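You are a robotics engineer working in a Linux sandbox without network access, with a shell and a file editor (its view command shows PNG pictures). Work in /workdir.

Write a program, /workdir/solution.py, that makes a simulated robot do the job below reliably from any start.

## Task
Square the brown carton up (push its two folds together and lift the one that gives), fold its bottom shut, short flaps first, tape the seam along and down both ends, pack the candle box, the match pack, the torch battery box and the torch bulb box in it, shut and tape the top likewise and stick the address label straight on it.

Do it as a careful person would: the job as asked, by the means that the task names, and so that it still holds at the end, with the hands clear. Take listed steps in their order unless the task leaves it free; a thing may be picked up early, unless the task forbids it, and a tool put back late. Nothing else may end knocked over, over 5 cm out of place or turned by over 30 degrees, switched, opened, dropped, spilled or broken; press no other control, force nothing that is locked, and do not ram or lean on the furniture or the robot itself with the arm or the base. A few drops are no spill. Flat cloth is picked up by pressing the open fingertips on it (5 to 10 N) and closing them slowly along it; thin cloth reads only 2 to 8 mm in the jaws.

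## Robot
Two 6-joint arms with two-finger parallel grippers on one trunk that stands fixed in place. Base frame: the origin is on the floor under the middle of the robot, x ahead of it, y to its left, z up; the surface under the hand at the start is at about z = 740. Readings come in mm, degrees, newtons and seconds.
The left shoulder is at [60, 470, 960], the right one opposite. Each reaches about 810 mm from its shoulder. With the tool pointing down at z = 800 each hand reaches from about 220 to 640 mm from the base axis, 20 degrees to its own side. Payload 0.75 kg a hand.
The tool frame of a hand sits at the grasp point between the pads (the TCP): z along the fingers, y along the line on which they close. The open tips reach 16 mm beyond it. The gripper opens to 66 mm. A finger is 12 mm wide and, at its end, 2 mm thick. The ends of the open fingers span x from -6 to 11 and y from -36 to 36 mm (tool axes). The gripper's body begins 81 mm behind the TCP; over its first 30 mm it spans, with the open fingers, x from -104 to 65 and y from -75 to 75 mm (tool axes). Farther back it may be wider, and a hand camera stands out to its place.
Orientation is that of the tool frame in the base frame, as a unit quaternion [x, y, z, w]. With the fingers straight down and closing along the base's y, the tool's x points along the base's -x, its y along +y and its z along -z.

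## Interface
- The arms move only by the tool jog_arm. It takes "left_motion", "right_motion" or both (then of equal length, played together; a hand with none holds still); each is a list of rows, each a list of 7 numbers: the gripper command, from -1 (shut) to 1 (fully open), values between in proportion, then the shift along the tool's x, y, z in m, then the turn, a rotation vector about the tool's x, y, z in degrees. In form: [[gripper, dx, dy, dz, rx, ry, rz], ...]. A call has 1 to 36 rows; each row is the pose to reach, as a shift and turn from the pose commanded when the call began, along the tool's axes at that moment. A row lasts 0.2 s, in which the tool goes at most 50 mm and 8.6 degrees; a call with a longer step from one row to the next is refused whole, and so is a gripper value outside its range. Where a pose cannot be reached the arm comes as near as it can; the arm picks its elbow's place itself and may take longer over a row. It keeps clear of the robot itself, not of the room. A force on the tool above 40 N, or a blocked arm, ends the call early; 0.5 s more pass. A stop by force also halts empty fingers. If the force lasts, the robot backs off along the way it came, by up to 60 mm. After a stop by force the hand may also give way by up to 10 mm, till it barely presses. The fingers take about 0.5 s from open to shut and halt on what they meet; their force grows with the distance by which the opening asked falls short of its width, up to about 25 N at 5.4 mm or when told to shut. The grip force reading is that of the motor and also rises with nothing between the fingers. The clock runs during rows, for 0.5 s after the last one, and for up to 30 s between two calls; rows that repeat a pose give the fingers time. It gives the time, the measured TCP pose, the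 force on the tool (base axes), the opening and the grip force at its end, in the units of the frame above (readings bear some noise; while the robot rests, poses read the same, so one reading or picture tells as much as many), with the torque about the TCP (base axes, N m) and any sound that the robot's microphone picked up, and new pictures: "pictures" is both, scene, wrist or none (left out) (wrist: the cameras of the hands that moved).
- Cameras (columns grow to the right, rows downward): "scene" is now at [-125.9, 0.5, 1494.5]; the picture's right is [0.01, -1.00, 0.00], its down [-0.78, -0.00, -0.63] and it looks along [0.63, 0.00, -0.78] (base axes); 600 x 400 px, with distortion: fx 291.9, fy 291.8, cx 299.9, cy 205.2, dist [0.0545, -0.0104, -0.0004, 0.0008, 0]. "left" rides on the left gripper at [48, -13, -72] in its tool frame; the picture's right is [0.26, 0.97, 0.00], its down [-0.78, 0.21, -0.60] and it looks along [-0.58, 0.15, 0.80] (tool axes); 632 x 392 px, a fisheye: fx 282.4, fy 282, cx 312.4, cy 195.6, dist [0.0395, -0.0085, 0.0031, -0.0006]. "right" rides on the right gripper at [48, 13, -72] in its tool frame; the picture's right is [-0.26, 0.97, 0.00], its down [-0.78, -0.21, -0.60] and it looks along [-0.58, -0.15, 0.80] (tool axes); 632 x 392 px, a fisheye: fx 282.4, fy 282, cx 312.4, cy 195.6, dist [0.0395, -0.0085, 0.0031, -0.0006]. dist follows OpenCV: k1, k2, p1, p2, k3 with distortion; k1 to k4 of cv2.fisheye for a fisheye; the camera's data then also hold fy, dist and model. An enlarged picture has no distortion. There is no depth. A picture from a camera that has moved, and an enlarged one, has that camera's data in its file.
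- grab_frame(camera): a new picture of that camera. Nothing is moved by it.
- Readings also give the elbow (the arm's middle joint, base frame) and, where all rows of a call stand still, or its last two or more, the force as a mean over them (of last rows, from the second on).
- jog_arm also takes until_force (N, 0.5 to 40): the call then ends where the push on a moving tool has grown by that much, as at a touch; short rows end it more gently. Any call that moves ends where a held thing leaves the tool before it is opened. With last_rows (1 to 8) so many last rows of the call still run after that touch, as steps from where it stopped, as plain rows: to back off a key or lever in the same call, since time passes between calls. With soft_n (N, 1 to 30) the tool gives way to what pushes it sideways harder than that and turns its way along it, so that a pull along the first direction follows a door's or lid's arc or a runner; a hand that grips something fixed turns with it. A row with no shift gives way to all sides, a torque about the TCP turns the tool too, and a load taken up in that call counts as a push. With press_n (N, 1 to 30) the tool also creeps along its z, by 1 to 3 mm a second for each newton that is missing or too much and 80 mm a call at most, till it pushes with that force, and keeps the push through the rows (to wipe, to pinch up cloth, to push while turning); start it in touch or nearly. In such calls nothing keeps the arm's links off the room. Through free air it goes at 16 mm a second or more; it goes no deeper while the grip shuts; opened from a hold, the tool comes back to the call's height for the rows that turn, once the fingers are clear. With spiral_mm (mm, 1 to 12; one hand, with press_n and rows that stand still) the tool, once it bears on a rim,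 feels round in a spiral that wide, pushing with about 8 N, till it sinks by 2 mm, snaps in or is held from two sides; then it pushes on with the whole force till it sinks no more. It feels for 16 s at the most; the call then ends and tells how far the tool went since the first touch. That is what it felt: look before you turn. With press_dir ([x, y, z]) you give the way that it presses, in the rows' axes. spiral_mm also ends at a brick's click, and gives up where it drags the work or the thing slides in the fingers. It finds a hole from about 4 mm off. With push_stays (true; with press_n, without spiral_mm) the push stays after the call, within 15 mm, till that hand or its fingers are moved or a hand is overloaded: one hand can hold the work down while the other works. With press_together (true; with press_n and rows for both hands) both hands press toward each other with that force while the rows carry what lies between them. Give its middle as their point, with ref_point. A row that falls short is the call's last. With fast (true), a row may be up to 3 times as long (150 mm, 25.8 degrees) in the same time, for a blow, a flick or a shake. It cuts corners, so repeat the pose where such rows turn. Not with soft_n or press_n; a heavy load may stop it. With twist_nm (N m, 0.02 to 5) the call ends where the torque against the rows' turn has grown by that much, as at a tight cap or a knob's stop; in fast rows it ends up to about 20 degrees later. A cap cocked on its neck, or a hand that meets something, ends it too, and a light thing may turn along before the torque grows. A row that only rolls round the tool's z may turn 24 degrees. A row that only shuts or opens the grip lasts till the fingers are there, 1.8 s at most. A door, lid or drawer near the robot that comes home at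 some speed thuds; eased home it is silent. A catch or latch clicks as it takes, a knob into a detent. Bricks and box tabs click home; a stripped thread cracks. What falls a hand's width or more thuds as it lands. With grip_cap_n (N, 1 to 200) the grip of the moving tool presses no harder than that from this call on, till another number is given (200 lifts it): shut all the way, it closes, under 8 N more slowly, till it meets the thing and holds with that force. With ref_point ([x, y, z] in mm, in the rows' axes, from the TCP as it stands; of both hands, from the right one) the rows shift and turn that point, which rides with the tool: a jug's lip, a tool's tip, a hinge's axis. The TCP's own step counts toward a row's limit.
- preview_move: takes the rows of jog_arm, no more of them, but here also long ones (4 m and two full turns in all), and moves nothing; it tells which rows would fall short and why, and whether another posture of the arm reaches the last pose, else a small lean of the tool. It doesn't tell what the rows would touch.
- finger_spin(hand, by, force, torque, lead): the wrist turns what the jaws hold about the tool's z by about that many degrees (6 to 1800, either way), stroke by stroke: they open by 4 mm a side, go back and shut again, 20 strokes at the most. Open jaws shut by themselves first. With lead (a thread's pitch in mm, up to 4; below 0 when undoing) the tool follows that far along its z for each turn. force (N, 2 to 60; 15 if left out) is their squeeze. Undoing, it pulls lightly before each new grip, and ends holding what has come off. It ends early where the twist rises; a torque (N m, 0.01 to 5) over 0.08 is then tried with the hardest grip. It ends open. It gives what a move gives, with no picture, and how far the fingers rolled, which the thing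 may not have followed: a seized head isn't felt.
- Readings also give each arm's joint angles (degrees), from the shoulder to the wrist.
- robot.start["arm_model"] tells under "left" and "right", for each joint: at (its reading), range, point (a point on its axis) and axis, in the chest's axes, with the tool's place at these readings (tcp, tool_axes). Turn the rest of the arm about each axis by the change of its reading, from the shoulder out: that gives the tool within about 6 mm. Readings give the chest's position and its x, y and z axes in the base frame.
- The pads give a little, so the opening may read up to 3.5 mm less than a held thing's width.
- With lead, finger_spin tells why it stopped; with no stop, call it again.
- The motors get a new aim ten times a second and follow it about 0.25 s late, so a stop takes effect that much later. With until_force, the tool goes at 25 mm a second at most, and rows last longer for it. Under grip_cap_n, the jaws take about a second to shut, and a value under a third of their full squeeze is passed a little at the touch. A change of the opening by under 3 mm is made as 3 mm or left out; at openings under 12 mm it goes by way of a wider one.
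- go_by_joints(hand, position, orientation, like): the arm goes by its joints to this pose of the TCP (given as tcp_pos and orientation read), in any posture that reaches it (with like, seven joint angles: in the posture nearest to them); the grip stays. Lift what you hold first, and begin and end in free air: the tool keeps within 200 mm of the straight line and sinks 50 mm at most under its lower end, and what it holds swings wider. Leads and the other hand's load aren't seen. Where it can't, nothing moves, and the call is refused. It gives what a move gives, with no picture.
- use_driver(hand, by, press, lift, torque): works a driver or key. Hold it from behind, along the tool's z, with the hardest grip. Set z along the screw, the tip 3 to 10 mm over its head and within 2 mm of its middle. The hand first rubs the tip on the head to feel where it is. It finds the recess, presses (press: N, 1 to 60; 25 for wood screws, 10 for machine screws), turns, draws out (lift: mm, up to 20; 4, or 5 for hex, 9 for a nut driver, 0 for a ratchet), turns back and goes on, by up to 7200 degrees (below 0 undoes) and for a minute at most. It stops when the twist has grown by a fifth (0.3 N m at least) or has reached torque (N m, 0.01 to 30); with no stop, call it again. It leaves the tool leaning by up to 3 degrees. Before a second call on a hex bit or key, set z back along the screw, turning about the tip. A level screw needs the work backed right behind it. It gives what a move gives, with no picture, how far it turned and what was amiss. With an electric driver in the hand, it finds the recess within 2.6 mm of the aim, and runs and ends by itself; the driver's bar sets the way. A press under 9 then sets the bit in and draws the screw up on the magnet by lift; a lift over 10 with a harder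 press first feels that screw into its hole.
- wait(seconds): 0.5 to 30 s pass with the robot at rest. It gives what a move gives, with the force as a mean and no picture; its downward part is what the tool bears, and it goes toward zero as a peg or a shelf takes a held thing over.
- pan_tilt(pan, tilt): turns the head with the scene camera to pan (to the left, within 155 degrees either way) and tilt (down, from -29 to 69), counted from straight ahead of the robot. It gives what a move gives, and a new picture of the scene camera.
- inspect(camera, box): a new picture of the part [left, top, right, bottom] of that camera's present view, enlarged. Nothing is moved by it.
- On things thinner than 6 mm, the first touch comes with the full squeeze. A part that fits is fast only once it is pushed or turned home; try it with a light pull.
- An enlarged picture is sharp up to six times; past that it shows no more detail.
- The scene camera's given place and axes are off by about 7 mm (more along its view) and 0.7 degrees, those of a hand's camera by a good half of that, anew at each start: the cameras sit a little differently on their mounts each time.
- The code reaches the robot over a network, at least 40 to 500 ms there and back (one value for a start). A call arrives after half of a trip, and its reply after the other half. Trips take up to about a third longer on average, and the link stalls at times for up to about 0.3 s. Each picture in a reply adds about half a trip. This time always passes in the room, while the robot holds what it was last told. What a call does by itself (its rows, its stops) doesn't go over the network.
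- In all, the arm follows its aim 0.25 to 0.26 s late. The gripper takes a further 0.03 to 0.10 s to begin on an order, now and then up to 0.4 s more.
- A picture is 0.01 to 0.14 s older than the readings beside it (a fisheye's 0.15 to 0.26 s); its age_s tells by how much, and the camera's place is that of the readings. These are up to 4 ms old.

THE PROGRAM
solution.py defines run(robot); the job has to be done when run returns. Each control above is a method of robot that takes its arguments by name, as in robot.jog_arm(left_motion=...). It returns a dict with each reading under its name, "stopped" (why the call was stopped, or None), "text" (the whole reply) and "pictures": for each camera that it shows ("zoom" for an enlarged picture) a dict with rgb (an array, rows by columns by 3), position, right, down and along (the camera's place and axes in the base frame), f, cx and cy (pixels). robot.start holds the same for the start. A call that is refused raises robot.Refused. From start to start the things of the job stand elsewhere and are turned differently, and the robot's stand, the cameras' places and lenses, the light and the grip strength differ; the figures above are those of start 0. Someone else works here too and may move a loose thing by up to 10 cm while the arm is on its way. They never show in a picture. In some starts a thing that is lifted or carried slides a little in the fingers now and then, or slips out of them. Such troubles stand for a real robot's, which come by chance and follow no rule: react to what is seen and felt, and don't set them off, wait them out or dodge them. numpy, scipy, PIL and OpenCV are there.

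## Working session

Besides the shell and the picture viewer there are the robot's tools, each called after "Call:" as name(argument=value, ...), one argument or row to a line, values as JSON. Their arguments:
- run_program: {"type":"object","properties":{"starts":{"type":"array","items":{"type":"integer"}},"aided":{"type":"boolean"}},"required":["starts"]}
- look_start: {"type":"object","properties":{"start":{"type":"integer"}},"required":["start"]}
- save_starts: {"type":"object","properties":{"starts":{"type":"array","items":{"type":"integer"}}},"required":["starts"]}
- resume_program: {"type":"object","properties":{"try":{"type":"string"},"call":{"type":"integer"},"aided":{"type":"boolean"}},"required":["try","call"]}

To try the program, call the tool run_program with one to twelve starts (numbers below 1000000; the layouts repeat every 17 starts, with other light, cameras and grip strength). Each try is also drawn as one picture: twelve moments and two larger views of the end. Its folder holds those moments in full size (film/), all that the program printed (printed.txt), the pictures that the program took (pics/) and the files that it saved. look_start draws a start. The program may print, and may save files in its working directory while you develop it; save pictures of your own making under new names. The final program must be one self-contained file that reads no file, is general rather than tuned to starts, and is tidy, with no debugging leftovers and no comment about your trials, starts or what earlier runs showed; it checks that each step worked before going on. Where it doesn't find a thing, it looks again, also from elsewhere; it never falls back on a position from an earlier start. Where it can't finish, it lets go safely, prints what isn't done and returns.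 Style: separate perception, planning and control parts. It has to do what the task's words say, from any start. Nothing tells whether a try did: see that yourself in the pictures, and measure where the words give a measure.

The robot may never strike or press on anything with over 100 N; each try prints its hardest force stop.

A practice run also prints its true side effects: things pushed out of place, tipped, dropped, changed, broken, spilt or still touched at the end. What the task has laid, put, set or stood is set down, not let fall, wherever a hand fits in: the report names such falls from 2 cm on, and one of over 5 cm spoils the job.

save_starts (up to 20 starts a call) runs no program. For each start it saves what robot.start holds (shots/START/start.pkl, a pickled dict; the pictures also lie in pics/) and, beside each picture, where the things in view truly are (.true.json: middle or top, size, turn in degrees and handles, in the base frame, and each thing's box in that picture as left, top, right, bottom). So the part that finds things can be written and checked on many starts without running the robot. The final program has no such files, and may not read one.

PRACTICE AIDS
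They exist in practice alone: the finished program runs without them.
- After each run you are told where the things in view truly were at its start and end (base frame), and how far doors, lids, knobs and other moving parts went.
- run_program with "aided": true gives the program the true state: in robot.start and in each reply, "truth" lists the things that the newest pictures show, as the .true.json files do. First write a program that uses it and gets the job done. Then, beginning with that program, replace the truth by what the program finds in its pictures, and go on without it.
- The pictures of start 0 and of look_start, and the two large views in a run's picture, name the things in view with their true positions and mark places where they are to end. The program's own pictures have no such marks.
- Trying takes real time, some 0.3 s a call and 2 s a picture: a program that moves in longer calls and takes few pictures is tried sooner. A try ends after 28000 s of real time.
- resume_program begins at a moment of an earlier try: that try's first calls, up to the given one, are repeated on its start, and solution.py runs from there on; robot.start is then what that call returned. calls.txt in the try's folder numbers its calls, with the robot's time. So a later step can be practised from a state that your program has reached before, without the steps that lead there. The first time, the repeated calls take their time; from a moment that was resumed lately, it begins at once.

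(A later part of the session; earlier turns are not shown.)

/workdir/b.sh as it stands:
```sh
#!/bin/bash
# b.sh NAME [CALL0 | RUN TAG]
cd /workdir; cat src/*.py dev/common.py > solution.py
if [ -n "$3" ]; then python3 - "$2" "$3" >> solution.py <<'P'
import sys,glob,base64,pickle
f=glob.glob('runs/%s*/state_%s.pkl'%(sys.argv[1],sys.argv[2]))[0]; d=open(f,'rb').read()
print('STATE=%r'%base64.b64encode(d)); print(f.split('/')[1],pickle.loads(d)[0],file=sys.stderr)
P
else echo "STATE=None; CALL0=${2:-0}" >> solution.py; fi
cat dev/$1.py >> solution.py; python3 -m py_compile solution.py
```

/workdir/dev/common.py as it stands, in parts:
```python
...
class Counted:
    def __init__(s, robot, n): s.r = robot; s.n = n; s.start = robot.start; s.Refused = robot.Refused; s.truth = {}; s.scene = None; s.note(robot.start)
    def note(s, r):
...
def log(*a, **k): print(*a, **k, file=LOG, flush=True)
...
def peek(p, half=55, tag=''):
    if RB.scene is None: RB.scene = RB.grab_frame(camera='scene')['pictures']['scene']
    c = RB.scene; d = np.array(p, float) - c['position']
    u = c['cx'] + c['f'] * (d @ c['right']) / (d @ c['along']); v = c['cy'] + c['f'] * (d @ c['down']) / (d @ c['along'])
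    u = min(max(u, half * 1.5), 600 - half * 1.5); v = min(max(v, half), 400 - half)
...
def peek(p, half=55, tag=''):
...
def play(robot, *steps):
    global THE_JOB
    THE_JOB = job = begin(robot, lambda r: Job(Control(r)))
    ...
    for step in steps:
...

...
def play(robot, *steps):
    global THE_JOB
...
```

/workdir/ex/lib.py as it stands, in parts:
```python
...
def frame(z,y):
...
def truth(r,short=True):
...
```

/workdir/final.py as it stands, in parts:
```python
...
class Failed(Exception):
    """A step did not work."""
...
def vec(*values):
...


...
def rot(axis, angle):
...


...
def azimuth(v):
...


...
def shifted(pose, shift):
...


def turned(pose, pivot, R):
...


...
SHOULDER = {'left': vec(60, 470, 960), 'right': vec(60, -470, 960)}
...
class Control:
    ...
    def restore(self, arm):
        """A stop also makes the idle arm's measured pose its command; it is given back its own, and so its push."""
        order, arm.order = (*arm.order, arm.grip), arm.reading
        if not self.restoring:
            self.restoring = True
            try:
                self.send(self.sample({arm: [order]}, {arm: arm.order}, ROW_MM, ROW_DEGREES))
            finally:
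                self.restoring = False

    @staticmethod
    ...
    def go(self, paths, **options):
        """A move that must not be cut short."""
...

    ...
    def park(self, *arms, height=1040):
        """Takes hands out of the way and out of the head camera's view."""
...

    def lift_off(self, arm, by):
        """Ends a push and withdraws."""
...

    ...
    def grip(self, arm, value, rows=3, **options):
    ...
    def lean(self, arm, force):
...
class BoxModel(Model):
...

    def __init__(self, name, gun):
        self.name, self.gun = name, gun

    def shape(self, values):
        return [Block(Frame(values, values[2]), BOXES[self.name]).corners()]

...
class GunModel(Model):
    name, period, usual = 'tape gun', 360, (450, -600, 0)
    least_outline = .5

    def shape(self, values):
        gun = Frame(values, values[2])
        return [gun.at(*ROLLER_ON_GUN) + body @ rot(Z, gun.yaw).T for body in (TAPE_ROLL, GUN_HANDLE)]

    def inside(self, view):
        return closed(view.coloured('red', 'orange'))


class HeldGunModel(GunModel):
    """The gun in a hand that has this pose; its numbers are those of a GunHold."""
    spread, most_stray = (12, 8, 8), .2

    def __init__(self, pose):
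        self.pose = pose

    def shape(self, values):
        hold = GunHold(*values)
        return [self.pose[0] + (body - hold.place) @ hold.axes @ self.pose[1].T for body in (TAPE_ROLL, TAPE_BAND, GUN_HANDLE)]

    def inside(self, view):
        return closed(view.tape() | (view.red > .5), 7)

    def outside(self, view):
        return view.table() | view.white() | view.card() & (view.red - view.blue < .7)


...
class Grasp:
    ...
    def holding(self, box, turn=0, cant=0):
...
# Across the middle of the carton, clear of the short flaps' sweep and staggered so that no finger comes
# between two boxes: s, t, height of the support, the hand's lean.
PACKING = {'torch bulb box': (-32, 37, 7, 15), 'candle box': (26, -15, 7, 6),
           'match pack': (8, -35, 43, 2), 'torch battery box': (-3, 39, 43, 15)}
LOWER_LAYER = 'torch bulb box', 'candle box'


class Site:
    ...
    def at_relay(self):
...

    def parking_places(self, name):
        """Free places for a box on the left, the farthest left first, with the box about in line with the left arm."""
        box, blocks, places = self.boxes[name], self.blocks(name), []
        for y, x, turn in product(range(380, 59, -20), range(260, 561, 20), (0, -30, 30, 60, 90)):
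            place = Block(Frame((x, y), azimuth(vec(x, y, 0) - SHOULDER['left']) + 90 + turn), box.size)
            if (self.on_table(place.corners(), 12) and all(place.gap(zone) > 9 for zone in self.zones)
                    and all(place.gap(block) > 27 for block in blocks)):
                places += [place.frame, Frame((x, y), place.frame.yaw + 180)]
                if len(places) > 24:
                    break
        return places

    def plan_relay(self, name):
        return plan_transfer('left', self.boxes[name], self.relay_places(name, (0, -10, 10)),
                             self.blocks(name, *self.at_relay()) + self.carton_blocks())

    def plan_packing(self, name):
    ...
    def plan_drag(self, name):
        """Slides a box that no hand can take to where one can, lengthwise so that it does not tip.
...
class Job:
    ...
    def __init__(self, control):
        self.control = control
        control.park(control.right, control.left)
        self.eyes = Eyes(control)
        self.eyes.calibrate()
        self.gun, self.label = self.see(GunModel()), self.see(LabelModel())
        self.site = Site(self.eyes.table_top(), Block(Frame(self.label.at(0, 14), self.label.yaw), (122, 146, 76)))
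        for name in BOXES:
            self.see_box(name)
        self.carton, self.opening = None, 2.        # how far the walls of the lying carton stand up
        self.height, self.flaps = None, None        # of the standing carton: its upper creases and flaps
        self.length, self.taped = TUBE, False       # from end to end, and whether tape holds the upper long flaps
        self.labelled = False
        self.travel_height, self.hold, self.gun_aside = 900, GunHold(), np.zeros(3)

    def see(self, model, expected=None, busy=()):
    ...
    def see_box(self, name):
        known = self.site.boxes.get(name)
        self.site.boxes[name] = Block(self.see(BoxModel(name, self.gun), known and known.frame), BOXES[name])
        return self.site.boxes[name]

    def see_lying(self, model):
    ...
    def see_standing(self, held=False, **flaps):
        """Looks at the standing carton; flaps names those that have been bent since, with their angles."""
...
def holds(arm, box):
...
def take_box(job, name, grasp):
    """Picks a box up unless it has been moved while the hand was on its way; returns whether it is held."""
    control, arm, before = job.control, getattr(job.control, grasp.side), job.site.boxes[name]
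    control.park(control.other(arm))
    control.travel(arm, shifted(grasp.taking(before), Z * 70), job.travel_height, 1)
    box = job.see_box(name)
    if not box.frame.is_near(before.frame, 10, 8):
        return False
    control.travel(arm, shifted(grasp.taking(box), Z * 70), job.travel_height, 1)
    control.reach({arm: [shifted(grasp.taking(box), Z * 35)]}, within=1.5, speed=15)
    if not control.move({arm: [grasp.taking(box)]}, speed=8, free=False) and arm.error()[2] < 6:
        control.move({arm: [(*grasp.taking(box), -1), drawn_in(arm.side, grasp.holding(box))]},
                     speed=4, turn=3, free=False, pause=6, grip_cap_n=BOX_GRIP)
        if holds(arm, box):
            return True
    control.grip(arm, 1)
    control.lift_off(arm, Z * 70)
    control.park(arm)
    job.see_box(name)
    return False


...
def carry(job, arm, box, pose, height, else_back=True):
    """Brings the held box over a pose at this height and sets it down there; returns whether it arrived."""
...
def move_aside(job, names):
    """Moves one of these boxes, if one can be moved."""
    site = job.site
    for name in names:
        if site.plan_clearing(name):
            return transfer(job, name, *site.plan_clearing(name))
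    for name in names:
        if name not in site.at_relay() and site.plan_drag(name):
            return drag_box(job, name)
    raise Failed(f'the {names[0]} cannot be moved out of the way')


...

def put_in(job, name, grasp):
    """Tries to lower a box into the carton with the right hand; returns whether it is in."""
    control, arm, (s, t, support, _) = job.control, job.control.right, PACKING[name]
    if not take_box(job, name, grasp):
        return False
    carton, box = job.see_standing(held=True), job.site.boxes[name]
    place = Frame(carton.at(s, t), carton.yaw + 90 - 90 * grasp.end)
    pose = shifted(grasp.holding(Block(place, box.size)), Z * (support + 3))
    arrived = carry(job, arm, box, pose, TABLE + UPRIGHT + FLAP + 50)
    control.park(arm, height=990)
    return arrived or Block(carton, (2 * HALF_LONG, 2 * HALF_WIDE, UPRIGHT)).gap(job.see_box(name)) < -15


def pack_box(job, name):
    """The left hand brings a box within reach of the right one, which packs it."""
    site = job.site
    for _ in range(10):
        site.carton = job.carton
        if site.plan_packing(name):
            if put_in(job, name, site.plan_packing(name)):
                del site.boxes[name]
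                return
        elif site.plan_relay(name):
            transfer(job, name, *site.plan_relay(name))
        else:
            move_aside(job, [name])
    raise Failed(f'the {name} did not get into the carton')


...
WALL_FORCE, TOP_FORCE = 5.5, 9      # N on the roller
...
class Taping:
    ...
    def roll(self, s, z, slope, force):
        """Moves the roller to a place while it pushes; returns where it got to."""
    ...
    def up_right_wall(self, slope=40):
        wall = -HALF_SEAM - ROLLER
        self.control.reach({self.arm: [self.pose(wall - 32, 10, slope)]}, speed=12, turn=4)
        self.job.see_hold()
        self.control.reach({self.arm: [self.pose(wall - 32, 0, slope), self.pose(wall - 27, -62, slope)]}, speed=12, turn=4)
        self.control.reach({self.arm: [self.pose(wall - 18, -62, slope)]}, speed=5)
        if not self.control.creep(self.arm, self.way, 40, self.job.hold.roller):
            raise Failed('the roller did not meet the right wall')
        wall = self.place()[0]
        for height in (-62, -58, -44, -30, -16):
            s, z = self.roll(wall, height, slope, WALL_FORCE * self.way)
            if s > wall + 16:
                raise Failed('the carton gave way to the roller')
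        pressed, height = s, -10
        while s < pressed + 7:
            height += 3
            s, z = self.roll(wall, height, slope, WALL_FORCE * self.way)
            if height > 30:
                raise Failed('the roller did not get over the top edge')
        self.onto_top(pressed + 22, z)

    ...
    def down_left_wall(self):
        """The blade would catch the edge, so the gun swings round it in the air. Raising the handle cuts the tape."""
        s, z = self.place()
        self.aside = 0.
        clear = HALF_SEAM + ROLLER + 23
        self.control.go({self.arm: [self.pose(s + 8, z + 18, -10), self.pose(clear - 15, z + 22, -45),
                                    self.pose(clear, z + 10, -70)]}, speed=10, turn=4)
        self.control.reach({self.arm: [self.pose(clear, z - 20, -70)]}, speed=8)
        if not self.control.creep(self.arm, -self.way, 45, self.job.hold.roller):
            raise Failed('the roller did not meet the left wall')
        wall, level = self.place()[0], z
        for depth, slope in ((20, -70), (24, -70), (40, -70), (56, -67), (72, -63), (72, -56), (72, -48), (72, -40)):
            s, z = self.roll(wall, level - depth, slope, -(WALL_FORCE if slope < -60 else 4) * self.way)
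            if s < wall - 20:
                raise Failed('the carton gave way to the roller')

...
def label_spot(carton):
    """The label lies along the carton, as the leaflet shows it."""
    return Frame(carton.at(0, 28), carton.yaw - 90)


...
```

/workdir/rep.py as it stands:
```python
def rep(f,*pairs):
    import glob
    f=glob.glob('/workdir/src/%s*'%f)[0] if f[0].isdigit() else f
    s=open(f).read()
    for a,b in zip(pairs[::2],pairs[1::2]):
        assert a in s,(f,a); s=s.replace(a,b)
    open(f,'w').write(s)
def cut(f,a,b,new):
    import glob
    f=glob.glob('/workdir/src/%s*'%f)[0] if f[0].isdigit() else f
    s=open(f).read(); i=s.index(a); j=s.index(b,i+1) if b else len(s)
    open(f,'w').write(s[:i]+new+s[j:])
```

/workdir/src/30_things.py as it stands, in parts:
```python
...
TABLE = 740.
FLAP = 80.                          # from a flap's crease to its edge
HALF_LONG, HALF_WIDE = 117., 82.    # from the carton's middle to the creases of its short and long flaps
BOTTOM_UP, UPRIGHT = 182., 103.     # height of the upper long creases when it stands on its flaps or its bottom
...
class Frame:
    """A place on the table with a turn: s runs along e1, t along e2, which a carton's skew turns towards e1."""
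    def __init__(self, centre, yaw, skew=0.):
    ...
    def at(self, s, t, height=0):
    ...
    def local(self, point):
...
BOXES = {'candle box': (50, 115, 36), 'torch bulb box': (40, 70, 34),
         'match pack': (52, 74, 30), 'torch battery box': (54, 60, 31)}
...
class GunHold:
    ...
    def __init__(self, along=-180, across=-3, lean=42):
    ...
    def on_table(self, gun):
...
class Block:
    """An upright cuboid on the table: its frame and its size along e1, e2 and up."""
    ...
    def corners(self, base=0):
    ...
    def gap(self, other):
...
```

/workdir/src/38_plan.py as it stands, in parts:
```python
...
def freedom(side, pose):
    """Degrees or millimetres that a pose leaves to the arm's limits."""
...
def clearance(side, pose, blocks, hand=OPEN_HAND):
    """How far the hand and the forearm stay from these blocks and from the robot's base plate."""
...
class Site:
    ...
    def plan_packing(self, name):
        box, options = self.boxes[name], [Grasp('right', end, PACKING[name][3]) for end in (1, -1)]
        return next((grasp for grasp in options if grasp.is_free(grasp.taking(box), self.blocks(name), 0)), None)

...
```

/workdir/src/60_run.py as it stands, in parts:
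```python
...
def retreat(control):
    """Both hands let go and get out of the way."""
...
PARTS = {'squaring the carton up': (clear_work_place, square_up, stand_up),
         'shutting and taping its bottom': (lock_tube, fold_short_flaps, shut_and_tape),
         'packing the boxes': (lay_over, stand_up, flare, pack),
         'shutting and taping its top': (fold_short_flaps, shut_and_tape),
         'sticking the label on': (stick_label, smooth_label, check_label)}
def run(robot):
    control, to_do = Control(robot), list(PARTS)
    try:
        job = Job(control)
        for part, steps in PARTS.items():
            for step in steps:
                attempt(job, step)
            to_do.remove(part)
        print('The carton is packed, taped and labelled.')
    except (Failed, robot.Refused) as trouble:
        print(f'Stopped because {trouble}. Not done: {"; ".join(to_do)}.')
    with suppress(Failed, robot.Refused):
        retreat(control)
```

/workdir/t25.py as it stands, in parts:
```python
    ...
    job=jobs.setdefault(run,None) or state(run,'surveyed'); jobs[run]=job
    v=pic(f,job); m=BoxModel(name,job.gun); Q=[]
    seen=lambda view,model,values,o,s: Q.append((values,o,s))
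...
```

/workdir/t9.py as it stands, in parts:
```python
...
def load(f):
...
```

```bash
cd /workdir && cat > /tmp/e.py <<'E'
from rep import *
rep('34', """    least_outline = .5

    def shape(self, values):
        gun =""", """    least_outline = .38         # the loose tape and the bracket break the outline

    def shape(self, values):
        gun =""",
"    spread, most_stray = (12, 8, 8), .2\n", "    spread, least_outline, most_stray = (12, 8, 8), .5, .2\n",
"""    def __init__(self, name, gun):
        self.name, self.gun = name, gun
""", """    def __init__(self, name, size, gun):
        self.name, self.size, self.gun = name, size, gun
""", "BOXES[self.name]).corners()]", "self.size).corners()]")
rep('39', """        known = self.site.boxes.get(name)
        self.site.boxes[name] = Block(self.see(BoxModel(name, self.gun), known and known.frame), BOXES[name])
        return self.site.boxes[name]
""", """        \"\"\"Finds a box, also if it has tipped onto its side.\"\"\"
        known = self.site.boxes.get(name)
        as_before = known.size if known else BOXES[name]
        for size in as_before, as_before[::-1]:
            with suppress(Failed):
                self.site.boxes[name] = Block(self.see(BoxModel(name, size, self.gun), known and known.frame), size)
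                return self.site.boxes[name]
        raise Failed(f'the {name} was not found')
""",
"""        if holds(arm, box):
            return True
    control.grip""", """        if holds(arm, box):
            return True
        if holds(arm, Block(box.frame, box.size[::-1])):        # it lies on its side
            job.site.boxes[name] = Block(box.frame, box.size[::-1])
    control.grip""",
"        self.labelled = False\n", "        self.lower_layer, self.labelled = 0, False  # how high the packed boxes reach that others are laid on\n")
cut('39', "def put_in(", "def pack_box(", '''def put_in(job, name, grasp):
    """Tries to lower a box into the carton with the right hand; returns whether it is in."""
    control, arm, (s, t, _) = job.control, job.control.right, PACKING[name]
    if not take_box(job, name, grasp):
        return False
    carton, box = job.see_standing(held=True), job.site.boxes[name]
    place = Frame(carton.at(s, t), carton.yaw + 90 - 90 * grasp.end)
    support = FLOOR + (0 if name in LOWER_LAYER else job.lower_layer)
    pose = shifted(grasp.holding(Block(place, box.size)), Z * (support + 3))
    arrived = carry(job, arm, box, pose, TABLE + UPRIGHT + FLAP + 50)
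    over_place = np.linalg.norm((arm.pose[0] - pose[0])[:2]) < 30
    control.park(arm, height=990); peek(carton.at(0, 0, 60), 45); log(name, ii(carton.local(vec(*RB.truth[name]['centre']))), RB.truth[name]['yaw'] - carton.yaw, RB.truth[name]['tilt']) if name in RB.truth else 0
    try:
        return arrived or Block(carton, (2 * HALF_LONG, 2 * HALF_WIDE, UPRIGHT)).gap(job.see_box(name)) < -15
    except Failed:
        if over_place:      # it left the fingers between the walls, which hide it
            return True
        raise


''')
rep('39', """                del site.boxes[name]
                return
""", """                height = site.boxes.pop(name).size[2]
                if name in LOWER_LAYER:
                    job.lower_layer = max(job.lower_layer, height)
                return
""",
"        if name not in site.at_relay() and site.plan_drag(name):", "        if name not in site.at_relay() and site.plan_drag(name):")
rep('38', """# between two boxes: s, t, height of the support, the hand's lean.
PACKING = {'torch bulb box': (-32, 37, 7, 15), 'candle box': (26, -15, 7, 6),
           'match pack': (8, -35, 43, 2), 'torch battery box': (-3, 39, 43, 15)}
LOWER_LAYER = 'torch bulb box', 'candle box'
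""", """# between two boxes: s, t, the hand's lean.
PACKING = {'torch bulb box': (-32, 37, 15), 'candle box': (26, -15, 6),
           'match pack': (8, -35, 2), 'torch battery box': (-3, 39, 15)}
LOWER_LAYER = 'torch bulb box', 'candle box'
FLOOR = 7       # the top of the bottom flaps
""")
cut('38', "    def parking_places(", "    def plan_relay(", '''    def parking_places(self, name):
        """Free places for a box on the left, the farthest left first, with the box about in line with the left arm."""
        box, blocks, places = self.boxes[name], self.blocks(name), []
        for grid, room in (20, 27), (10, 14):
            for y, x, turn in product(range(380, 59, -grid), range(260, 561, grid), (0, -30, 30, 60, 90)):
                place = Block(Frame((x, y), azimuth(vec(x, y, 0) - SHOULDER['left']) + 90 + turn), box.size)
                if (self.on_table(place.corners(), 12) and all(place.gap(zone) > 9 for zone in self.zones)
                        and all(place.gap(block) > room for block in blocks)):
                    places += [place.frame, Frame((x, y), place.frame.yaw + 180)]
                    if len(places) > 24:
                        break
            if places:
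                break
        return places

''')
rep('45', """self.pose(wall - 27, -62, slope)]""", """self.pose(wall - 27, -72, slope)]""",
"[self.pose(wall - 18, -62, slope)]", "[self.pose(wall - 18, -72, slope)]",
"""        wall = self.place()[0]
        for height in (-62, -58, -44, -30, -16):
            s, z = self.roll(wall, height, slope, WALL_FORCE * self.way)
            if s > wall + 16:
""", """        wall = touch = self.place()[0]
        for height in (-72, -69, -57, -44, -30, -16):
            s, z = self.roll(wall, height, slope, WALL_FORCE * self.way)
            wall = max(wall, s - 4)
            if s > touch + 22:
""",
"((20, -70), (24, -70), (40, -70), (56, -67), (72, -63), (72, -56), (72, -48), (72, -40)):",
"((20, -70), (24, -70), (40, -70), (55, -67), (68, -63), (80, -58), (80, -49), (80, -40)):")
rep('55', "carton.at(0, 28), carton.yaw - 90", "carton.at(0, 36), carton.yaw - 90")
rep('60', """    with suppress(Failed, robot.Refused):
        retreat(control)""", """    finally:
        with suppress(Failed, robot.Refused):
            retreat(control)""")
E
PYTHONPATH=. python3 /tmp/e.py; sed -i 's/BoxModel(name,job.gun)/BoxModel(name,BOXES[name],job.gun)/' t25.py; grep -n "BoxModel" t9.py | cut -c1-200; for s in 13 18; do M=1 python3 t8.py $s | grep "^11" | cut -c1-250 & done; wait; sed -n 1,50p src/30_things.py
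```

```text
31:        m=BoxModel(n,Frame(T['tape gun'],T['tape gun'][2]))


# -------------------------------------------------------------------- things

TABLE = 740.
FLAP = 80.                          # from a flap's crease to its edge
HALF_LONG, HALF_WIDE = 117., 82.    # from the carton's middle to the creases of its short and long flaps
BOTTOM_UP, UPRIGHT = 182., 103.     # height of the upper long creases when it stands on its flaps or its bottom
WALLS = {'left': (-1, 0), 'right': (1, 0), 'near': (0, -1), 'far': (0, 1)}
SPRUNG_BACK = 32.                   # the angle of a long flap that has been shut and let go
TUBE = 262.                         # length of the squared carton with its flaps


class Frame:
    """A place on the table with a turn: s runs along e1, t along e2, which a carton's skew turns towards e1."""

    def __init__(self, centre, yaw, skew=0.):
        self.centre, self.yaw, self.skew = vec(centre[0], centre[1], TABLE), yaw, skew
        self.e1, self.e2 = heading(yaw), heading(yaw + 90 - skew)

    def at(self, s, t, height=0):
        return self.centre + s * self.e1 + t * self.e2 + height * Z

    def local(self, point):
        d = point - self.centre
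        return vec(d @ self.e1, d @ self.e2, d[2])

    def crease(self, side, height):
        """For a standing carton: the middle of a wall's upper crease, and the ways out of and along that wall."""
        s, t = WALLS[side]
        along = self.e2 if s else self.e1
        out = np.cross(along, Z) * (s - t)
        return self.at(s * HALF_LONG, t * HALF_WIDE, height - 4 * abs(s)), out, along

    def is_near(self, other, mm, degrees):
        return np.linalg.norm(self.centre - other.centre) < mm and abs(wrap(self.yaw - other.yaw)) < degrees

    def towards(self, other, share):
        return Frame(self.centre + (other.centre - self.centre) * share, self.yaw + (other.yaw - self.yaw) * share)


def on_flap(hinge, out, angle, radius, off=0):
    """A point beside a flap that is folded inward from upright by an angle; off counts from its outer face."""
    return hinge + radius * (Z * cos(angle) - out * sin(angle)) + off * (out * cos(angle) + Z * sin(angle))


LABEL = 76, 114, 75                 # its sides, and how high it lies on the feeder
BOXES = {'candle box': (50, 115, 36), 'torch bulb box': (40, 70, 34),
         'match pack': (52, 74, 30), 'torch battery box': (54, 60, 31)}
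Traceback (most recent call last):
  File "/workdir/t8.py", line 35, in <module>
    if site.plan_packing(k): break
       ~~~~~~~~~~~~~~~~~^^^
  File "<string>", line 156, in plan_packing
IndexError: tuple index out of range
Traceback (most recent call last):
  File "/workdir/t8.py", line 35, in <module>
    if site.plan_packing(k): break
       ~~~~~~~~~~~~~~~~~^^^
  File "<string>", line 156, in plan_packing
IndexError: tuple index out of range
```

```bash
cd /workdir && sed -i "s/PACKING\[name\]\[3\]/PACKING[name][2]/" src/38_plan.py && sed -i "s/BoxModel(n,Frame/BoxModel(n,BOXES[n],Frame/" t9.py; for s in 13 18; do M=1 python3 t8.py $s | grep "^11" | cut -c1-250 & done; wait; cat >> dev/common.py <<'E'

PEEK = peek
def peek(p, half=55, tag=''):
    if tag in ('oops', 'end'): PEEK(p, half, tag)
def tumble(job):
    c, site = job.control, job.site; site.carton = job.carton
    name = WHICH.get(int(round(RB.truth0['address label']['centre'][1])))
    if not name: return
    g, place = site.plan_relay(name) if name not in site.at_relay() else (site.plan_packing(name), None); arm = getattr(c, g.side)
    if not take_box(job, name, g): return
    box = site.boxes[name]; p = shifted(arm.pose, Z * 60)
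    tp = max((turned(p, p[0], rot(box.frame.e2, a)) for a in (62, -62)), key=lambda q: min(freedom(g.side, q), clearance(g.side, shifted(q, Z * -30), site.blocks(name))))
    c.go({arm: [p, tp, shifted(tp, Z * -35)]}, speed=10); c.grip(arm, 1); c.lift_off(arm, arm.pose[1][:, 2] * -40 + Z * 10); c.lift_off(arm, Z * 80); c.park(arm)
    job.see_box(name); log('TUMBLED', name, site.boxes[name].size)
E
sed -i 's/s.scene = None; s.note(robot.start)/s.scene = None; s.note(robot.start); s.truth0 = s.truth/' dev/common.py
cat > dev/m.py <<'E'
WHICH = {196: 'candle box', 160: 'match pack', 92: 'torch battery box', 89: 'torch bulb box'}
STEPS = sum(PARTS.values(), ()); I = STEPS.index(pack)
@guarded
def run(robot): play(robot, *STEPS[:I], tumble, *STEPS[I:])
E
./b.sh m; python3 - <<'E'
import pickle
for i,(t,T) in enumerate(pickle.load(open('sites.pkl','rb'))): print(i,round(T['address label']['centre'][1]),end='; ')
E
```

```text
11 e215 n4 MOVED batt[358. 290.] matc:l12/0/0>480,320 cand:l12/0/0>270,270 bulb:r22/0/0>281,111 | cand matc batt 6s
11 e215 n4 MOVED batt[342. 303.] matc:l12/0/0>460,320 cand:l12/0/0>550,300 bulb:r32/0/0>281,111 | cand matc batt 5s
0 50; 1 196; 2 160; 3 50; 4 0; 5 84; 6 143; 7 89; 8 92; 9 50; 10 154; 11 162; 12 223; 13 50; 14 50; 15 227; 16 75; 
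```

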